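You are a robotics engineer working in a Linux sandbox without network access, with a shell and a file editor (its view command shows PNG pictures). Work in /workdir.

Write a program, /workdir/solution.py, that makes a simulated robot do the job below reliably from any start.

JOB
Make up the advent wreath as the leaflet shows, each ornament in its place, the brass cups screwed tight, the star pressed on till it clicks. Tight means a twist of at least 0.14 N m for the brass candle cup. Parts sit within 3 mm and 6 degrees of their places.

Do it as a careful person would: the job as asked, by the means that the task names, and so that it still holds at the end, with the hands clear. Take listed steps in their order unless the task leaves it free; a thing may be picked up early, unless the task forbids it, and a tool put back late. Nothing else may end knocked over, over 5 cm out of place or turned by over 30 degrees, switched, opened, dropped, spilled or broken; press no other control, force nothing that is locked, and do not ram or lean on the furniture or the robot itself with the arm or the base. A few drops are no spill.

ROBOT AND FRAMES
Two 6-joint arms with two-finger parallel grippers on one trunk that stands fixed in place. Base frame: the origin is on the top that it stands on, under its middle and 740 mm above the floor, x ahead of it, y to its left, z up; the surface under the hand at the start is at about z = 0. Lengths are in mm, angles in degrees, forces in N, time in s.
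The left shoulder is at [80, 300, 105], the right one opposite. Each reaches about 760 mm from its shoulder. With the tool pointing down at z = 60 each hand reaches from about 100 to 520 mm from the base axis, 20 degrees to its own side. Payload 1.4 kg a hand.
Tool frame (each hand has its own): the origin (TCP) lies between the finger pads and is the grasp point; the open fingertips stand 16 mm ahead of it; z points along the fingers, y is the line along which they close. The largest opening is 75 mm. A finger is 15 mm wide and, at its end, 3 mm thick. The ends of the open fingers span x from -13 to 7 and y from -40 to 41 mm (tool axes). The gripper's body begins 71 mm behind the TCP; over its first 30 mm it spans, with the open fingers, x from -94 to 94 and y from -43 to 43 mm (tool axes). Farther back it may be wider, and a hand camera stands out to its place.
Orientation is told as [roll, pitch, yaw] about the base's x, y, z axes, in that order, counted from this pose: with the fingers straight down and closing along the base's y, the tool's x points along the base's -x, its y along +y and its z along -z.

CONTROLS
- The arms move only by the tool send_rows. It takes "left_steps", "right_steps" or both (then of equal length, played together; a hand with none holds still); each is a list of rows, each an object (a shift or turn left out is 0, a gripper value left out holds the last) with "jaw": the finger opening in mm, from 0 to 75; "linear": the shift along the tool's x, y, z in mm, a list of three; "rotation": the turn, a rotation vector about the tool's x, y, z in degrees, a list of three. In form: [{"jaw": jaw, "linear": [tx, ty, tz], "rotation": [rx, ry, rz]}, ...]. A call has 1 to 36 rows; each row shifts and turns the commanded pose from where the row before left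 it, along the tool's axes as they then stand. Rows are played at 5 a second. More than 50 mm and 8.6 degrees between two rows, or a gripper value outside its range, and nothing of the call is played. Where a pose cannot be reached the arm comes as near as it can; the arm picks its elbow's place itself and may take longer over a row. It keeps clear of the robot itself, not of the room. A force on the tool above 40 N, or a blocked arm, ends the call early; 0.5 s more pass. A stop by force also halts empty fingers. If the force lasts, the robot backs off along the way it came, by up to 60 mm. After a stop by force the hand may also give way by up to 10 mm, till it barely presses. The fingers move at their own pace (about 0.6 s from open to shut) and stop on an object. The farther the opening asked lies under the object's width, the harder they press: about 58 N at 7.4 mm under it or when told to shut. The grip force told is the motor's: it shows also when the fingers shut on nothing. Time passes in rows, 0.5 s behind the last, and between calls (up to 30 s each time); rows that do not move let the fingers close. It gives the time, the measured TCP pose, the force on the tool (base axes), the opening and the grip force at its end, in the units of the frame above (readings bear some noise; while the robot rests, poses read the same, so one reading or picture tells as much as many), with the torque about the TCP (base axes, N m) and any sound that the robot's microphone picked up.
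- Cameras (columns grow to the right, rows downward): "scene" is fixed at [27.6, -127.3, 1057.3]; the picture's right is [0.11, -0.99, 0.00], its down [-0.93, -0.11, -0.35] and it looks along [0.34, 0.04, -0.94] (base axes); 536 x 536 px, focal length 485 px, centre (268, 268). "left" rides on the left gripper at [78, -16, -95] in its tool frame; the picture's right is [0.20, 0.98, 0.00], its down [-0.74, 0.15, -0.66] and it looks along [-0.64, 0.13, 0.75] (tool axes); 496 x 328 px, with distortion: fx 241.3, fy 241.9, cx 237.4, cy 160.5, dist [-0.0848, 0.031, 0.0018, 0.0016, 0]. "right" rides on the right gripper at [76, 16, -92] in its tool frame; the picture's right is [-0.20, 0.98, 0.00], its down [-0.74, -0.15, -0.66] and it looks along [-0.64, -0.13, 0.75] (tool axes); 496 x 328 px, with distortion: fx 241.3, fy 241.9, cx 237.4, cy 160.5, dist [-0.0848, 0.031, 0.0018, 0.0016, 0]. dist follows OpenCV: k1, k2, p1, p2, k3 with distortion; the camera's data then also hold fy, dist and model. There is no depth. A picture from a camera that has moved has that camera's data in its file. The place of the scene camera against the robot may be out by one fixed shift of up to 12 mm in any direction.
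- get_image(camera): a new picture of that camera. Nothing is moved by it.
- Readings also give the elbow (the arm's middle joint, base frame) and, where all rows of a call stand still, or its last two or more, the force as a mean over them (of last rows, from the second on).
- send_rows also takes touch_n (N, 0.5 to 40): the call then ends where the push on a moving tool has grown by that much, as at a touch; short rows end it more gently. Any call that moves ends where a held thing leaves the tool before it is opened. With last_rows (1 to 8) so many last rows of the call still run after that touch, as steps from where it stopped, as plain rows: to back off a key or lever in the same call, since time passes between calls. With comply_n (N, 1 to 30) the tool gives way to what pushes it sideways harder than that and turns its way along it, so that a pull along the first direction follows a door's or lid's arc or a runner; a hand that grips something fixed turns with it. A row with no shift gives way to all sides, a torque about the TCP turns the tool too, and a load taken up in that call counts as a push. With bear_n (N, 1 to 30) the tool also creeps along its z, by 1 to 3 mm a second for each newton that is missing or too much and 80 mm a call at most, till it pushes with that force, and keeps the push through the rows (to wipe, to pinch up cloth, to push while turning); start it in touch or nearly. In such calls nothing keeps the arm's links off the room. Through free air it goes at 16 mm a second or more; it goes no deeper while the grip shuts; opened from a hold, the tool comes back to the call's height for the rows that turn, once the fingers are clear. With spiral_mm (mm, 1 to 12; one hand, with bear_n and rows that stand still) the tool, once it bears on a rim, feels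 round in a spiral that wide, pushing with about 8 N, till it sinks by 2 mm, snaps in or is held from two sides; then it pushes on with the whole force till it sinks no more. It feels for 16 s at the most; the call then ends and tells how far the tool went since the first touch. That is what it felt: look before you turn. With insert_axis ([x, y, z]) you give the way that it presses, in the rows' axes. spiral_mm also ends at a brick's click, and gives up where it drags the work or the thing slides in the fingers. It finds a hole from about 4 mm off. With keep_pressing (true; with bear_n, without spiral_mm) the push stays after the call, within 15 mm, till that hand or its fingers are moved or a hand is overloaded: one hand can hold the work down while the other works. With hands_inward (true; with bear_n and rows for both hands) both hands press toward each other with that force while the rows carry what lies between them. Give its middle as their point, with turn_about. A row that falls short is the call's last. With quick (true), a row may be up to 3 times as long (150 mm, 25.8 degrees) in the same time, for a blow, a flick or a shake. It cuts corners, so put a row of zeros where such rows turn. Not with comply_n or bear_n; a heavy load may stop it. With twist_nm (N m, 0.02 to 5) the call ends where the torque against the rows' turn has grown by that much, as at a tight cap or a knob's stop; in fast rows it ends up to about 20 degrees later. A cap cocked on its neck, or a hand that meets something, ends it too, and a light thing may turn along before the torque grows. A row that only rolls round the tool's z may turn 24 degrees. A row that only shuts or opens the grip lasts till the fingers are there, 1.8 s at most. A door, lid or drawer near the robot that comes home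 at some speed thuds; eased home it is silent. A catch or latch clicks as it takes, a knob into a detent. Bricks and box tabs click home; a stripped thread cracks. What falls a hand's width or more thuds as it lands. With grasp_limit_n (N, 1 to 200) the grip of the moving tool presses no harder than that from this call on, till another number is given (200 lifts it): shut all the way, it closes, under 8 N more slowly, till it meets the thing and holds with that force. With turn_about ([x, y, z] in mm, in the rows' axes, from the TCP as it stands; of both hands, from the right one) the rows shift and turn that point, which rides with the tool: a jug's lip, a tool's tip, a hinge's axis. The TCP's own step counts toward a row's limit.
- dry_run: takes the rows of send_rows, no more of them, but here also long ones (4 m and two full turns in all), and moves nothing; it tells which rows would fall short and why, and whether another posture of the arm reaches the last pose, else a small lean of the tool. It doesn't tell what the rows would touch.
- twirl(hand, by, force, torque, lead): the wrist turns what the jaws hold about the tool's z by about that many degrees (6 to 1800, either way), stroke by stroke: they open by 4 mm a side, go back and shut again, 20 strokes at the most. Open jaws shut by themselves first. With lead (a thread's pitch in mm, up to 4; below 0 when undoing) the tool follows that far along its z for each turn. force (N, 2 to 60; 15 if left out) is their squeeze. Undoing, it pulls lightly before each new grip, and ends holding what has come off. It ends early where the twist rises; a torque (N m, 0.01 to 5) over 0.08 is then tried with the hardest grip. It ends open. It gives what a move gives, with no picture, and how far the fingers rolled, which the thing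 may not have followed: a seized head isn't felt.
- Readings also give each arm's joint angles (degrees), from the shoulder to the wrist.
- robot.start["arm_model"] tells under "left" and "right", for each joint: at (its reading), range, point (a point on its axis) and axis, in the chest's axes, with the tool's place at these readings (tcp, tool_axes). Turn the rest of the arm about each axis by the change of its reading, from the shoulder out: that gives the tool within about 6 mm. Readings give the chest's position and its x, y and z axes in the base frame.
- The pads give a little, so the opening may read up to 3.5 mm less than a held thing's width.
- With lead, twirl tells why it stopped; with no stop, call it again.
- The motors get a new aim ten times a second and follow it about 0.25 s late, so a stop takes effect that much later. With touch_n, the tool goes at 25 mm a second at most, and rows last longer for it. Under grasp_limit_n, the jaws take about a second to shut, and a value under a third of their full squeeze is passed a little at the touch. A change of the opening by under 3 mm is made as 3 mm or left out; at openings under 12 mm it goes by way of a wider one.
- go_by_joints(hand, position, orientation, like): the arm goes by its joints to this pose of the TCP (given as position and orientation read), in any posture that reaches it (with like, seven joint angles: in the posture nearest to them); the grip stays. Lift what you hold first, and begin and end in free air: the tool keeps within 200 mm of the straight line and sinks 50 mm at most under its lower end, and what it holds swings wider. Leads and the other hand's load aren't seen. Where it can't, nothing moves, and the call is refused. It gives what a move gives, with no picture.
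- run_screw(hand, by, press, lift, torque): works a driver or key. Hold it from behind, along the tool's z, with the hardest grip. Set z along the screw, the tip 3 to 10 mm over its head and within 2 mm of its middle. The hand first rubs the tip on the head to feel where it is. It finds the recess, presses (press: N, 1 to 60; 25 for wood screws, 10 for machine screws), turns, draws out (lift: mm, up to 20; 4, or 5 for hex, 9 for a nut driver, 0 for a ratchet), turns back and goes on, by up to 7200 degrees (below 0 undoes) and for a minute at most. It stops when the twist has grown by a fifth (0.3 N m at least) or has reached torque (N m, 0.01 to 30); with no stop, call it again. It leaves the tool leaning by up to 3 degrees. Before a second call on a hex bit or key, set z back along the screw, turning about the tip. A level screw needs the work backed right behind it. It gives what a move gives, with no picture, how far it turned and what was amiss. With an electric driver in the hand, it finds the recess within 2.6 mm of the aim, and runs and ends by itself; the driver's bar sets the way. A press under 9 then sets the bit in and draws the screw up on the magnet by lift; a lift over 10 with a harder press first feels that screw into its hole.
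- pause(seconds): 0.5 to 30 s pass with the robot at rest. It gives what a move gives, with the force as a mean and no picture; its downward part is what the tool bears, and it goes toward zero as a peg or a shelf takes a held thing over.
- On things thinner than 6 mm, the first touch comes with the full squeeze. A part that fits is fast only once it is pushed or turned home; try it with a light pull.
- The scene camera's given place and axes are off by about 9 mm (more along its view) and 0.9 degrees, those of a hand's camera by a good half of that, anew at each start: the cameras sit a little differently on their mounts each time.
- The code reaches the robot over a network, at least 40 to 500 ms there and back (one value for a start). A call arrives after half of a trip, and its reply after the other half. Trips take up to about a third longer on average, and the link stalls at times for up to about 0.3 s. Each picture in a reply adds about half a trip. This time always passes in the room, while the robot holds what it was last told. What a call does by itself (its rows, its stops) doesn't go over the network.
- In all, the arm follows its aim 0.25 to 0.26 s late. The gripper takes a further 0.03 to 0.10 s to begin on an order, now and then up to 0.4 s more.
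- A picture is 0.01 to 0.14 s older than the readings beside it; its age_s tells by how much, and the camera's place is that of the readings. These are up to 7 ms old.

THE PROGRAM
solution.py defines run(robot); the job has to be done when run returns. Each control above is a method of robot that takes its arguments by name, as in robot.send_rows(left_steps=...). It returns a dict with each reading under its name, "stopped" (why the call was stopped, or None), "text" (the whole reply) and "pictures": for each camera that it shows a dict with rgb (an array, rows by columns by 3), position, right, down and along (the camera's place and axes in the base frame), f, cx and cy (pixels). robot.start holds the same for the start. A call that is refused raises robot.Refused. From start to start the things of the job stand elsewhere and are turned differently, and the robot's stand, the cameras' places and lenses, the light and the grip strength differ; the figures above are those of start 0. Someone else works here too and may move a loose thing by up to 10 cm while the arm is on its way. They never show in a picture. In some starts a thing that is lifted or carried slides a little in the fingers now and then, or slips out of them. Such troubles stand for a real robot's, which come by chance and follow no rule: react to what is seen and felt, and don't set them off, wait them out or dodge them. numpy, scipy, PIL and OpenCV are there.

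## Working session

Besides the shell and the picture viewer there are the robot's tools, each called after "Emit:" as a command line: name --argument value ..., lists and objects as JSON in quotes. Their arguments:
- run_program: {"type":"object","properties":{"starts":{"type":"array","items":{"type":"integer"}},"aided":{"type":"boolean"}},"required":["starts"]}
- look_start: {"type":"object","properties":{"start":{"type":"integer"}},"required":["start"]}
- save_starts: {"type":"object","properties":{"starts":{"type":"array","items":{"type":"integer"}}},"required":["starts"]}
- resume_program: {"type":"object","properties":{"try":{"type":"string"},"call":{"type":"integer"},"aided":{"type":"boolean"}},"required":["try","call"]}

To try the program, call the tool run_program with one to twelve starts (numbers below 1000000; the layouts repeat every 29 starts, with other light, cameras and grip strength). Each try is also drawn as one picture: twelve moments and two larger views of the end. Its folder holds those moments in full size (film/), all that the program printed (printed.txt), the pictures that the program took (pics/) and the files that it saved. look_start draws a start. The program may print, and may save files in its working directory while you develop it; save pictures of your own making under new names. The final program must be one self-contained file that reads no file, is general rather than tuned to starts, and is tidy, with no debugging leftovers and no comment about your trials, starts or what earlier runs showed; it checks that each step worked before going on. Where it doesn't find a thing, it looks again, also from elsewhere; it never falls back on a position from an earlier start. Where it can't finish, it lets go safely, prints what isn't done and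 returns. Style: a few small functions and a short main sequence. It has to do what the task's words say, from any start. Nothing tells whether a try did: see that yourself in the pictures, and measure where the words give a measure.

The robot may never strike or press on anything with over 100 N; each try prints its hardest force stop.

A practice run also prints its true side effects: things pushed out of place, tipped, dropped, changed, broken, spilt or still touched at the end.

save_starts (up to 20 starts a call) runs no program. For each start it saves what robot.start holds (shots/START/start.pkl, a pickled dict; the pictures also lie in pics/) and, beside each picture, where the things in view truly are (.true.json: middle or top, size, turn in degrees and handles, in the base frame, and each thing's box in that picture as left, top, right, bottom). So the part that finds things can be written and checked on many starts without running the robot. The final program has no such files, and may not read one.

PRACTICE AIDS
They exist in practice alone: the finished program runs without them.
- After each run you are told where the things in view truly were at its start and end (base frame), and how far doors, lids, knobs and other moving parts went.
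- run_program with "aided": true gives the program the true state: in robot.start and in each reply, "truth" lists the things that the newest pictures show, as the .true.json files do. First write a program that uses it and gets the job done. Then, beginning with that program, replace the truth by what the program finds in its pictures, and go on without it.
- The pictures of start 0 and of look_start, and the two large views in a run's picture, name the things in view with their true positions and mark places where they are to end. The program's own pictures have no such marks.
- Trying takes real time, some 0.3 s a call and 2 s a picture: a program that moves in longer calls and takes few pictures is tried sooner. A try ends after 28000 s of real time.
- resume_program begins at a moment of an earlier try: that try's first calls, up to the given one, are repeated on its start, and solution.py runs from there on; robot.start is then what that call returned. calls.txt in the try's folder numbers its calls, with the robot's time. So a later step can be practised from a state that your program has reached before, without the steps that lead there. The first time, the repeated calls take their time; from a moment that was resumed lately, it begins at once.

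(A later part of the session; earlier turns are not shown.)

```bash
cd /workdir; sed -n 520,1080p solution.py
```

```text
def lathe(*rings):
    """Corner points of a convex body of revolution, from (height, radius) pairs."""
    around = spin(2, np.arange(0, 360, 15.))[:, :, 0]
    return np.vstack([around * radius + height * UP for height, radius in rings])


def ball(height, radius):
    return lathe(*[(height + radius * np.sin(a), radius * np.cos(a)) for a in np.radians(np.arange(-90, 91, 15))])


def block(x, y, z):
    return np.array(list(itertools.product(x, y, z)), float)


def star_points(height, outer, inner, half):
    """The five arms of the star, which stands in the x-z plane."""
    outline = [spin(1, 36. * k) @ (UP * (inner if k % 2 else outer)) + height * UP for k in range(10)]
    arms = [[outline[k - 1], outline[k], outline[k + 1], outline[(k + 5) % 10]] for k in range(0, 10, 2)]
    return [np.vstack([np.array(arm) + [0, y, 0] for y in (-half, half)]) for arm in arms]


STEM = [("wood", lathe((0, 3), (1, 4), (17.6, 4)), 0), ("green", lathe((17.6, 8), (25.6, 8)), 0)]
# Each part is a list of convex pieces: colour, corner points above the part's foot, roughness.
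SHAPES = {
    "cup": [("gold", lathe((0, 12), (9, 12)), 0), ("gold", lathe((9, 19), (10.2, 19)), 0),
            ("gold", lathe((10.2, 13.5), (29.7, 13.3), (30, 13)), 0)],
    "candle": [("red", lathe((0, 10.5), (92, 10.5), (101, 1)), 0)],
    "fir": [("wood", lathe((0, 4.5), (1, 5.5), (17.6, 5.5)), 0), ("wood", lathe((17.6, 10.7), (28, 10.7)), 0),
            ("green", lathe((28.2, 22), (30.2, 23), (48, 12.6)), 0), ("green", lathe((48, 17.8), (50, 17.8), (67.5, 9.9)), 0),
            ("green", lathe((67.5, 12.8), (69.5, 12.8), (87.3, 6.9)), 0), ("green", lathe((87.3, 7.9), (106, 6.5)), 0),
            ("wood", lathe((106, 2.5), (113, 2.5), (114, 1.5)), 0)],
    "star": [("gold", lathe((0, 7), (10, 7)), 0)] + [("gold", arm, 0) for arm in star_points(18, 17.5, 8.5, 4)],
    "blue": STEM + [("blue", ball(41, 15), 0)],
    "gold": STEM + [("gold", ball(41, 15), 0)],
    "cone": STEM + [("cone", lathe((24, 9), (30, 15), (38, 16), (46, 12)), 2), ("snow", lathe((49, 12), (55, 11), (61, 5)), 0)],
    "rose": STEM + [("pink", lathe((26, 7), (33, 11.5)), 2), ("pink", lathe((33, 11.5), (39, 17.5), (45, 14.5), (48, 8)), 2)],
    "garland": [("green", block((-8, 8), (-23, 23), (-WREATH_TOP, -3)), 0)],
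    "bow": [("red", block((-8, 8), (-38, 38), (-20, 14)), 0)],
    "candle board": [("grey", block((-85, 85), (-110, 110), (0, 8)), 0), ("grey", block((16, 64), (-100, 100), (8, 26)), 0)],
    "trimmings board": [("grey", block((-85, 85), (-110, 110), (0, 8)), 0), ("grey", block((-56, -24), (-100, 100), (8, 26)), 0),
                        ("grey", block((19, 61), (19, 61), (8, 26)), 0), ("grey", block((38, 42), (-42, -38), (8, 15)), 0)],
}
BOARD_HOLES = {"candle board": block([40], (-75, -25, 25, 75), [26]),
               "trimmings board": np.vstack([block([-40], (-75, -25, 25, 75), [26]), [40, 40, 26]])}
REACHES = (8, 6, 4, 3, 2, 1.5, 1.5)   # how far from a silhouette its edges are sought, round by round
# How many there are; main colour; height of the middle; the tilts at which it can rest, and those at which it may be let go.
Kind = collections.namedtuple("Kind", "count colour core tilts stable")
KINDS = {
    "cup": Kind(4, "gold", 15, (0, 30, 52, 106, 180), (0, 30, 106)),
    "candle": Kind(4, "red", 50, (0, 90), (0, 90)),
    "fir": Kind(1, "green", 50, (0, 103), (103,)),
    "star": Kind(1, "gold", 18, (0, 97), (97,)),
    "blue": Kind(1, "blue", 41, (0, 73), (73,)),
    "gold": Kind(1, "gold", 41, (0, 73), (73,)),
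    "cone": Kind(1, "cone", 38, (0, 73), (73,)),
    "rose": Kind(1, "pink", 39, (0, 73), (73,)),
}


class Part:
    """A thing of the job. Its pose is that of its foot; below floor it is sunk in a hole."""

    def __init__(self, kind, pose, floor=-99.):
        self.kind, self.pose, self.floor = kind, pose, floor
        self.shape = SHAPES[kind]
        self.score = 1.   # how well it explained the pictures in which it was found
        self.seat = None   # on the wreath
        self.turned, self.fast = 0, False   # how far it has been screwed in; whether it is screwed or pressed tight

    @property
    def colour(self):
        return KINDS[self.kind].colour if self.kind in KINDS else self.shape[0][0]

    @property
    def core(self):
        return put(self.pose, KINDS[self.kind].core * UP) if self.kind in KINDS else self.pose[0]

    @property
    def tilt(self):
        return angle(self.pose[1][:, 2], UP)

    def at(self, pose):
        return Part(self.kind, pose, self.floor)


def lowest(part):
    return min(put(part.pose, points)[:, 2].min() for _, points, _ in part.shape)


def grown(mask, by):
    return cv2.dilate(mask.astype(np.uint8), cv2.getStructuringElement(cv2.MORPH_ELLIPSE, (2 * by + 1,) * 2)) > 0


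def cone_mask(brown, brightness):
    """The pine cone's body shows as brown specks among dark ones."""
    specks = brown & (cv2.blur(brown.astype(np.float32), (9, 9)) > 0.08)
    body = grown(grown(specks, 5) & (brown | (brightness < 0.16)), 1) & (brightness < 0.36)
    return cv2.morphologyEx(body.astype(np.uint8), cv2.MORPH_CLOSE, np.ones((3, 3))) > 0


def glints(rgb, gold):
    """Small burnt-out patches that adjoin brass."""
    patches, _ = ndimage.label((rgb[..., 0] > 247) & (rgb[..., 1] > 235))
    small = [i for i, box in enumerate(ndimage.find_objects(patches), 1) if max(patches[box].shape) < 90]
    return np.isin(patches, np.intersect1d(small, patches[grown(gold, 1)]))


def colour_masks(view):
    """Where each of the parts' colours shows in a view; "plain" is where bright ground shows."""
    if view.masks is None:
        rgb = view.rgb.astype(np.float32)
        high, low = rgb.max(2), rgb.min(2)
        greys = rgb[(high - low < 0.22 * high) & (high > 90) & (high < 250)]
        view.balance = np.float32(0.6 / (np.median(greys, axis=0) if len(greys) else np.full(3, 150)))
        hue, sat, val = cv2.split(cv2.cvtColor(cv2.GaussianBlur(rgb * view.balance, (0, 0), 0.6), cv2.COLOR_RGB2HSV))
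        hue = wrap(hue - 120) + 120
        warm = (hue > 17) & (hue < 58)
        brass = grown(ndimage.binary_opening(warm & (sat > 0.52) & (val > 0.24), iterations=1), 12)
        view.masks = masks = {
            "gold": brass & warm & ((sat > 0.52) & (val > 0.05) | (val > 0.88) & (sat > 0.2)),
            "red": (hue > -12) & (hue < 8) & (sat > 0.4) & (sat * val > 0.05),
            "pink": (hue > -35) & (hue < -4) & (sat > 0.22) & (sat < 0.62) & (val > 0.1),
            "blue": (hue > 205) & (hue < 245) & (sat > 0.42) & (sat * val > 0.045),
            "green": (hue > 95) & (hue < 170) & (sat > 0.25) & (val > 0.06),
        }
        masks["gold"] |= glints(rgb, masks["gold"])
        masks["green"] |= ~grown(~grown(masks["green"], 8), 9) & (hue > 85) & (hue < 180) & (sat > 0.07)
        coloured = grown(ndimage.binary_opening(np.any(list(masks.values()), axis=0)), 2)
        free = ~coloured & (view.covered == 0)
        masks["cone"] = free & cone_mask(free & (hue > -10) & (hue < 38) & (sat > 0.2) & (val < 0.28), val)
        masks["wood"] = warm & (sat > 0.2) & (sat < 0.62) & (val > 0.15)
        masks["plain"] = ~np.any(list(masks.values()), axis=0) & (val > 0.3)
    return view.masks


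def hulls(view, part):
    """For each piece above the floor: colour, roughness, and its outline's corners in the room and in the picture."""
    for colour, points, rough in part.shape:
        points = put(part.pose, points)
        if points[:, 2].max() > part.floor + 1:
            points[:, 2] = np.maximum(points[:, 2], part.floor)
            pixels = view.project(points)
            corners = cv2.convexHull(pixels.astype(np.float32), returnPoints=False)[:, 0]
            yield colour, rough, points[corners], pixels[corners]


def paint(canvas, pixels, value=1):
    cv2.fillConvexPoly(canvas, (pixels * 8).round().astype(np.int32), value, cv2.LINE_8, 3)


def scale_at(view, point):
    return view.focal[0] / max((point - view.pose[0]) @ view.pose[1][:, 2], 30)


def unhidden(view, part, others):
    """The view, with what other things hide of this part or blur with it counted as covered."""
    colour_masks(view)
    hidden = np.zeros_like(view.covered)
    sight, foot = part.core - view.pose[0], max(part.floor, lowest(part))
    for other in others:
        if other is not part and angle(other.core - view.pose[0], sight) < 45:
            alike = other.colour == part.colour
            if alike or norm((other.core - view.pose[0])[:2]) < norm(sight[:2]) + 15:
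                for _, _, _, pixels in hulls(view, other if alike else Part(other.kind, other.pose, max(other.floor, foot))):
                    paint(hidden, pixels)
    view = copy.copy(view)
    view.covered = view.covered | grown(hidden, 2)
    return view


def outward(pixels):
    sides = np.roll(pixels, -1, axis=0) - pixels
    return unit(np.c_[sides[:, 1], -sides[:, 0]]), norm(sides)


def outline(view, part):
    """Evenly spread points of each piece's silhouette: colour, roughness, points, pixels and outward normals."""
    pieces = list(hulls(view, part))
    sides = [outward(piece[3]) for piece in pieces]
    for i, ((colour, rough, points, _), (normals, lengths)) in enumerate(zip(pieces, sides)):
        ends = np.cumsum(lengths)
        along = np.linspace(0, ends[-1], int(np.clip(ends[-1] / 1.5, 8, 150)), endpoint=False)
        side = np.minimum(np.searchsorted(ends, along, side="right"), len(ends) - 1)
        share = (1 - (ends[side] - along) / np.maximum(lengths[side], 1e-6))[:, None]
        spots = points[side] * (1 - share) + np.roll(points, -1, axis=0)[side] * share
        at = view.project(spots)
        free = view.sees(at, 4) & (spots[:, 2] > part.floor + 1.5)
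        for j, (other, (other_normals, _)) in enumerate(zip(pieces, sides)):
            if j != i:
                free &= ((at + normals[side]) @ other_normals.T - (other[3] * other_normals).sum(1)).max(1) > 0.5
        if free.any() and colour != "snow":
            yield colour, rough, spots[free], at[free], normals[side][free]


def sample(image, pixels):
    pixels = pixels.astype(np.float32)
    return cv2.remap(image, pixels[..., 0], pixels[..., 1], cv2.INTER_LINEAR, borderMode=cv2.BORDER_REPLICATE)


def find_edges(view, colour, pixels, normals, reach):
    """How far along each normal the colour ends, to a fraction of a pixel; NaN where it is not seen to."""
    steps = np.arange(-reach - 2, reach + 2.1, 1.)
    inside = sample(colour_masks(view)[colour].view(np.uint8), pixels[:, None] + normals[:, None] * steps[:, None]) > 0
    ends = inside[:, :-3] & inside[:, 1:-2] & ~inside[:, 2:-1] & ~inside[:, 3:]
    places = steps[1:-2] + 0.5
    shift = places[np.where(ends, abs(places), 99).argmin(1)]
    line = pixels[:, None] + normals[:, None] * (shift[:, None] + np.arange(-2.75, 3, 0.5))[..., None]
    good = ends.any(1) & view.sees(line[:, 2:-2], 1).all(1)
    if colour != "cone":
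        colours = sample(view.rgb, line) * view.balance
        good &= norm(colours[:, :2].mean(1) - colours[:, -2:].mean(1)) > 0.14
        colours **= 2.2
        contrast = colours[:, :2].mean(1) - colours[:, -2:].mean(1)
        share = np.einsum("nkc,nc->nk", colours - colours[:, -2:].mean(1, keepdims=True), contrast)
        share = np.clip((share / np.maximum(norm(contrast) ** 2, 1e-6)[:, None] - 0.5) * 1.6 + 0.5, 0, 1)
        shift += share.sum(1) * 0.5 - 3
    return np.where(good, shift, np.nan)


def edge_points(view, part, reach):
    """Silhouette points with the edges found within reach (mm) of them: points, pixels, normals, spreads."""
    found = [np.zeros((0, 8))]
    scale = scale_at(view, part.core)
    for colour, rough, points, pixels, normals in outline(view, part):
        shift = find_edges(view, colour, pixels, normals, max(2, round(max(reach, 2 * rough) * scale)))
        spread = np.full(len(points), 0.9 + rough * scale * np.sqrt(len(points) / 3 + 4))
        found.append(np.c_[points, pixels + normals * shift[:, None], normals, spread][~np.isnan(shift)])
    return np.split(np.vstack(found), [3, 5, 7], axis=1)


def edge_misses(view, part, reach):
    """A function that tells how badly the part's silhouette lies on the edges, for a motion of part or camera."""
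    points, pixels, normals, spread = edge_points(view, part, reach)
    points, slack = put(inverse(part.pose), points), max(reach * scale_at(view, part.core), 2)

    def gaps(pose, camera):
        return ((view.project(put(pose, points), camera) - pixels) * normals).sum(1)

    weights = min(1, 3 / slack) / np.hypot(spread[:, 0], gaps(part.pose, view.pose) * 2 / slack)
    return lambda pose=part.pose, camera=view.pose: without_bloom(gaps(pose, camera), weights)


def refine(misses, poses, pivots):
    """One Gauss-Newton step on some poses, each turning about its pivot; misses(*poses) gives the residuals."""
    def moved(steps):
        return [compose((pivot + step[:3], turn(step[3:])), shifted(pose, -pivot))
                for pose, pivot, step in zip(poses, pivots, steps.reshape(-1, 6))]

    now, steps = misses(*poses), np.eye(6 * len(poses))
    slopes = np.stack([(misses(*moved(step)) - now) / 0.01 for step in steps * 0.01], 1)
    return moved(-np.linalg.solve(slopes.T @ slopes + 1e-3 * steps, slopes.T @ now))


def fit_part(views, part, prior, reaches=REACHES):
    """The part, moved until its silhouette lies on the edges in the views."""
    for reach in reaches:
        edges = [edge_misses(view, part, reach) for view in views]
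        part = part.at(*refine(lambda at: np.concatenate([prior(at)] + [misses(at) for misses in edges]),
                               [part.pose], [part.core]))
    return part


def without_bloom(gaps, weights, bloom=0.5):
    """Weighted gaps, less the share that an outline seen a little too fat or thin accounts for."""
    total = weights @ weights + 1e-9
    return weights * (gaps - (1 - 1 / np.sqrt(1 + total * bloom ** 2)) * (weights ** 2 @ gaps) / total)


def near_pose(pose, shift, tilt, twist=30., about=0.):
    """A prior that holds a pose near this one, at a point of its axis; shift may differ by axis."""
    def prior(at):
        return np.r_[(put(at, about * UP) - put(pose, about * UP)) / shift, turn_of(pose[1].T @ at[1]) / [tilt, tilt, twist]]
    return prior


def likeness(views, part, enough=0.45):
    """From 0 to 1, how well the part at its pose explains the colours there and next to it, if enough of it shows."""
    right = wrong = 0.
    shown = []
    for view in views:
        masks, scale = colour_masks(view), scale_at(view, part.core)
        pieces = sorted(hulls(view, part), key=lambda piece: -norm(piece[2].mean(0) - view.pose[0]))
        rim = int(5 * scale) + 1
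        corners = np.vstack([piece[3] for piece in pieces] or [-99, -99])
        low = np.clip(corners.min(0).astype(int) - rim, 0, view.rgb.shape[1::-1])
        high = np.clip(corners.max(0).astype(int) + rim + 2, 0, view.rgb.shape[1::-1])
        if (high > low).all():
            box = np.s_[low[1]:high[1], low[0]:high[0]]
            body, free = np.zeros((high - low)[::-1], np.uint8), view.covered[box] == 0
            for piece in pieces:
                paint(body, piece[3] - low, 1 + (piece[0] == "snow"))
            own, inside = masks[part.colour][box] & free, body == 1
            fitting = np.any([masks[colour][box] for colour in {piece[0] for piece in pieces} - {"snow"}], axis=0)
            right += (inside & fitting & free).sum() / scale
            beside = (own & grown(body, rim) & ~inside).sum() - (own & (body == 2)).sum() / 2
            wrong += ((inside & masks["plain"][box] & free).sum() + beside) / scale
            shown.append((inside & own).sum() / max(inside.sum(), 1))
    return right / (right + wrong + 1) * min(1, sum(shown) / min(len(views), 2.5) / enough) if shown else 0.


# ---------------------------------------------------------------- keeping clear

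TRAVEL_GAP = 25.


def solid(pose, half, radius):
    """A box with its upright edges rounded off; with no length and width it is a cylinder."""
    return np.r_[pose[0], pose[1].ravel(), half, radius]


def part_solids(part):
    solids = []
    for colour, points, _ in part.shape:
        low, high = points.min(0), points.max(0)
        half = (high - low) / 2
        radius = 0.5 if colour == "grey" else half[:2].min()
        solids.append(solid(compose(part.pose, ((low + high) / 2, LEVEL)), half - [radius, radius, 0], radius))
    return solids


def part_balls(part):
    """Balls that fill out a part, in its own frame."""
    balls = []
    for _, points, _ in part.shape:
        radius, low, high = abs(points[:, :2]).max(), points[:, 2].min(), points[:, 2].max()
        inset = min(0.7 * radius, (high - low) / 2)
        balls += [(0, 0, z, radius) for z in np.linspace(low + inset, high - inset, int((high - low) / (radius + 3)) + 1)]
    return np.array(balls)


def rod(a, b, radius):
    return solid(((a + b) / 2, swing(UP, b - a)), (0, 0, norm(b - a) / 2 + 0.7 * radius), radius)


def clearance(balls, solids):
    """The least gap between each set of balls (x, y, z, radius) and the solids."""
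    sets = balls.reshape(-1, *balls.shape[-2:])
    if len(sets) > 1 and balls.size * len(solids) > 1e6:
        return np.concatenate([clearance(half, solids) for half in np.array_split(sets, 2)]).reshape(balls.shape[:-2])
    axes = solids[:, 3:12].reshape(-1, 3, 3).astype(np.float32)
    middles = np.einsum("mi,mij->jm", solids[:, :3], axes).astype(np.float32)
    half, radius = solids[:, 12:15].T.astype(np.float32), solids[:, 15].astype(np.float32)
    balls = balls.astype(np.float32)
    x, y, z = (abs(balls[..., :3] @ axes[:, :, k].T - middles[k]) - half[k] for k in range(3))
    across = np.sqrt(np.maximum(x, 0) ** 2 + np.maximum(y, 0) ** 2) - radius
    gap = np.sqrt(np.maximum(across, 0) ** 2 + np.maximum(z, 0) ** 2) + np.minimum(np.maximum(across, z), 0)
    return (gap.min(-1) - balls[..., 3]).min(-1)


def finger_balls(jaw):
    balls = []
    for z in (13.6, 7, -1, -10, -20, -32, -45, -59):
        front = np.interp(z, [-59, -45, -32, -1, 16], [-98, -60, -43, -16, -3])
        r = np.interp(z, [-49, -13, 16], [12, 3.5, 1.5])
        for x in np.linspace(front + r, 6.5 - r, int((6.5 - front) / (8 + r)) + 2):
            balls += [(x, side * (jaw / 2 + r), z, r) for side in (-1, 1)]
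    return np.array(balls)


def body_balls(sign):
    """The gripper's body, the wrist and the camera on its bracket."""
    balls = [(x, y, -81, 16) for x in np.linspace(-79, -7, 5) for y in np.linspace(-32, 32, 4)]
    balls += [(x, y, z, 4) for x in (-92, 4) for y in (-42, 0, 42) for z in (-64, -82, -101)]
    balls += [(-44, 0, z, 36) for z in (-118, -142, -166)]
    balls += [(x, y * sign, z, r) for x, y, z, r in ((86, -17, -104, 25), (58, -12, -116, 17), (34, -8, -120, 17),
                                                     (10, -4, -122, 17))]
    return np.array(balls)


def carried(balls, poses):
    """Balls of the tool's frame at each of these tool poses."""
    points = balls[:, :3] @ np.swapaxes(poses[1], -1, -2) + poses[0][..., None, :]
    return np.concatenate([points, np.broadcast_to(balls[:, 3:], points.shape[:-1] + (1,))], -1)


def strung(a, b, count, radius):
    points = np.linspace(a, b, count, axis=-2)
    return np.concatenate([points, np.full(points.shape[:-1] + (1,), radius)], -1)


def arm_solids(arm, posture):
    """The room that the other arm has to leave to this one."""
    elbow, hinge, wrist, tool = links(arm.base, posture)
    hand = [solid(compose(tool, (np.array(at), LEVEL)), half, 35) for at, half in
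            (((-43, 0, -45), (45, 45, 85)), ((60, 0, -110), (45, 25, 55)))]
    return hand + arm_base(arm) + [rod(arm.root, elbow, 65), rod(elbow, hinge, 75), rod(hinge, wrist, 75),
                                   rod(wrist, tool[0] - 100 * tool[1][:, 2], 75)]


def arm_base(arm):
    foot = arm.read_base[0] * [1, 1, 0], LEVEL
    return [solid(foot, (2, 67, 70), 48), solid(foot, (0, 0, 119), 68)]


def arm_gap(arm, postures, things, ground, jaw, load):
    """How far the arm, with a load of balls, stays from things, ground and itself. The fingertips may skim the ground."""
    elbow, hinge, wrist, tools = links(arm.base, postures)
    fingers = finger_balls(jaw)
    tips = carried(fingers[fingers[:, 2] > -25], tools)
    body = carried(np.vstack([fingers[fingers[:, 2] < -25], body_balls(arm.sign), load]), tools)
    hand = np.concatenate([tips, body], -2)
    upper = strung(np.broadcast_to(arm.root, elbow.shape), elbow, 7, 38)
    limbs = np.concatenate([strung(elbow, hinge, 7, 50), strung(hinge, wrist, 2, 42), upper[..., 3:, :]], -2)
    own = (norm(hand[..., None, :3] - upper[..., None, :, :3]).min(-1) - hand[..., 3] - 43).min(-1)
    skim = clearance(tips, ground)
    return np.min([own, clearance(hand, np.array(arm_base(arm))), clearance(np.concatenate([hand, limbs], -2), things),
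                   10 + skim, 8 + 4 * skim, clearance(np.concatenate([body, limbs], -2), ground)], axis=0)


def waypoints(ends, count):
    """Postures to pass through: above the two ends, folded up, and scattered in between."""
    folded = [np.r_[q[0], fold, q[4:] * share] for q in ends for share in (0, 1) for fold in (HOME[1:4], (-50, 110, 80))]
    raised = [q + np.array([0, -1, more, -more / 2, 0, 0]) * by for q in ends for by in (5, 10, 20, 35)
              for more in (-0.7, 0, 0.7)]
    anchors = np.array(list(ends) + folded)
    mixed = CHANCE.dirichlet(np.full(len(anchors), 0.3), count) @ anchors
    return np.vstack([folded, raised, mixed + CHANCE.normal(0, [10, 10, 12, 15, 15, 20], (count, 6))])


def route(arm, goal, gap):
    """A clear way of postures from here to the goal; gap(postures) tells how clear they are."""
    ends = np.array([arm.q, goal])
    end_places, end_gaps = forward(arm.base, ends)[0], gap(ends)

    def clear(postures):
        away = norm(forward(arm.base, postures)[0][:, None] - end_places)
        return gap(postures) > np.minimum((end_gaps - 2 + wanted * away / 125).min(1), wanted)

    for count, wanted in ((20, TRAVEL_GAP), (150, TRAVEL_GAP), (150, 0.55 * TRAVEL_GAP)):
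        nodes = waypoints(ends, count)
        nodes = np.vstack([ends, nodes[clear(nodes) & (arm.room(nodes) > 3)]])
        cost = norm((nodes[:, None] - nodes) * [1, 1, 1, 0.5, 0.5, 0.3]) + 8
        legs = {}
        for _ in range(2 * count):
            towards, chain = dijkstra(cost, indices=1, return_predecessors=True)[1], [0]
            while chain[-1] not in (1, -9999):
                chain.append(towards[chain[-1]])
            if chain[-1] != 1:
                break
            for a, b in zip(chain, chain[1:]):
                if (a, b) not in legs:
                    legs[a, b] = arm.sweep(nodes[a], nodes[b])
                    if not clear(np.linspace(nodes[a], nodes[b], 2 * len(legs[a, b]) + 1)[1:-1]).all():
                        cost[a, b] = cost[b, a] = np.inf
                        break
            else:
                return np.vstack([np.vstack([legs[leg], legs[leg][-1:]]) for leg in zip(chain, chain[1:])])
    raise Trouble(f"no clear way for the {arm.side} arm")


# ---------------------------------------------------------------- the work place

LEAFLET_LEAN = 27.


class Site:
    """What is known of the work place: the arms, the wreath, the boards and the parts."""

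    def __init__(self, robot):
        self.arms = [Arm(robot, "left"), Arm(robot, "right")]
        self.wreath = self.middle = None   # its pose now, and where on the table it stood at first
        self.parts, self.boards, self.leaflet = [], [], None
        self.unseen = True   # while so, the hands stay above anything that may stand on the table

    def other(self, arm):
        return self.arms[arm is self.arms[0]]

    def missing(self):
        return [kind for kind in KINDS if sum(part.kind == kind for part in self.parts) < KINDS[kind].count]

    def in_seat(self, kind, seat):
        return next((part for part in self.parts if (part.kind, part.seat) == (kind, seat)), None)

    def clicked(self):
        return any("snap" in arm.sounds for arm in self.arms)

    def room(self):
        """The robot's trunk, and the walls and the leaflet, which stand about the wreath."""
        walls = ([0, 1050, 0], (2000, 490, 2000)), ([0, -1100, 0], (2000, 495, 2000)), ([880, 0, 0], (495, 2000, 2000))
        foot, width = (self.leaflet, 210) if self.leaflet else ((self.middle + [160, 0, 0], spin(1, LEAFLET_LEAN)), 265)
        return [solid((0 * UP, LEVEL), (0, 0, 60), 60), solid((0 * UP, LEVEL), (0, 0, 1200), 42),
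                solid(compose(foot, ([35, 0, 145], LEVEL)), (35, width, 158), 5)] + [
            solid((self.middle + at, LEVEL), half, 5) for at, half in walls]

    def ground(self):
        """The table, the wreath's base with its bow, and the boards' plates."""
        base = [solid(compose(self.wreath, ((x, 0, -WREATH_TOP / 2), LEVEL)), (0, y, WREATH_TOP / 2), radius)
                for x, y, radius in ((0, 0, WREATH_RADIUS + 2), (BOW[0], 14, 16))]
        return [solid((-500 * UP, LEVEL), (2000, 2000, 500), 1)] + base + [part_solids(board)[0] for board in self.boards]

    def things(self, but=()):
        """The boards' rails and the parts that are not in a hand."""
        but = [*but, *(arm.load for arm in self.arms)]
        return [piece for board in self.boards for piece in part_solids(board)[1:]] + [
            piece for part in self.parts if part not in but for piece in part_solids(part)]

    def scenery(self, but=None):
        """The parts, and the garland and the bow round the wreath's base."""
        garland = [Part("garland", compose(self.wreath, (R[:, 0] * 110, R))) for R in spin(2, np.arange(0, 360, 22.5))]
        return [part for part in self.parts if part is not but] + garland + [Part("bow", compose(self.wreath, (BOW, LEVEL)))]

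    def level(self, point):
        """The height of the table, board, rail or wreath under a point."""
        solids = np.array(self.ground() + self.things(but=self.parts))
        return next((z for z in (WREATH_TOP, 26., 8.) if clearance(np.array([[*point[:2], z - 1, 0]]), solids) < 0), 0.)

    def gap(self, arm, jaw, part=None):
        """A function that tells how clear of everything the arm is in each of some postures.

        For a hold on a part, that part does not count and the other arm is taken to be parked.
        """
        other = self.other(arm)
        things = self.room() + self.things([part]) + arm_solids(other, HOME if part else other.q)
        things += [solid((np.array([600., 0, 0]), LEVEL), (480, 900, 122), 5)] * self.unseen
        load = carried(part_balls(arm.load), arm.held) if arm.load and not part else np.zeros((0, 4))
        things, ground = np.array(things), np.array(self.ground())
        return lambda postures: arm_gap(arm, postures, things, ground, jaw, load)

    def travel(self, arm, posture, jaw=None):
        path, end = route(arm, posture, self.gap(arm, jaw or arm.width)), forward(arm.base, posture)[0]
        arm.free_height = end[2]
        arm.run(path, jaw=jaw, still=1)
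        for _ in range(4):
            if norm(arm.pose[0] - end) > 4.5:
                arm.run([posture], still=1)

    def park(self, arm):
        if not arm.parked:
            self.travel(arm, HOME)

    def clear(self, arm):
        """Parks an arm; if the other one stands in its way, that one first."""
        try:
            self.park(arm)
        except Trouble:
            self.park(self.other(arm))
            self.park(arm)


def wreath_viewpoints(site, arm, count=9):
    """Postures as unlike each other as can be, each of which shows most of the wreath's marks."""
    yaw, lean, side, x, y, z = CHANCE.uniform([-100, -5, -25, -140, -140, 150], [100, 50, 25, 140, 140, 300], (6000, 6)).T
    tools = site.wreath[0] * [1, 1, 0] + np.c_[x, y, z], tool_axes(bearing(site.wreath[0] - arm.root) + yaw, lean, side)
    postures, cameras = arm.joints(tools), compose(tools, arm.mount)
    shown = arm.blind.sees(arm.blind.project(put(site.wreath, MARKS), cameras), 12).sum(1)
    sights = cameras[0] - site.wreath[0]
    postures = postures[(shown >= 8) & (arm.room(postures) > 5) & (norm(sights) < 370) & (unit(sights)[:, 2] > 0.65)][:250]
    postures = postures[site.gap(arm, 75)(postures) > TRAVEL_GAP]
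    chosen = [arm.q]
    for _ in range(count):
        chosen.append(postures[norm((postures[:, None] - chosen) * [3, 2, 1.5, 0.7, 1, 0.6]).min(1).argmax()])
    return sorted(chosen[1:], key=lambda q: q[5])


def first_view(arm, wreath):
    """Looks about from high up until the wreath shows. Gives the view and the wreath's rough x, y and yaw."""
    for target in (wreath[:2], [300, 110 * arm.sign], [300, -110 * arm.sign], [420, 0], [200, 0]):
        target = np.r_[target, WREATH_TOP]
        arm.follow(arm.sweep(arm.q, arm.joints(viewing_pose(arm, target, bearing(target - arm.root), 22, 0, 340))))
```

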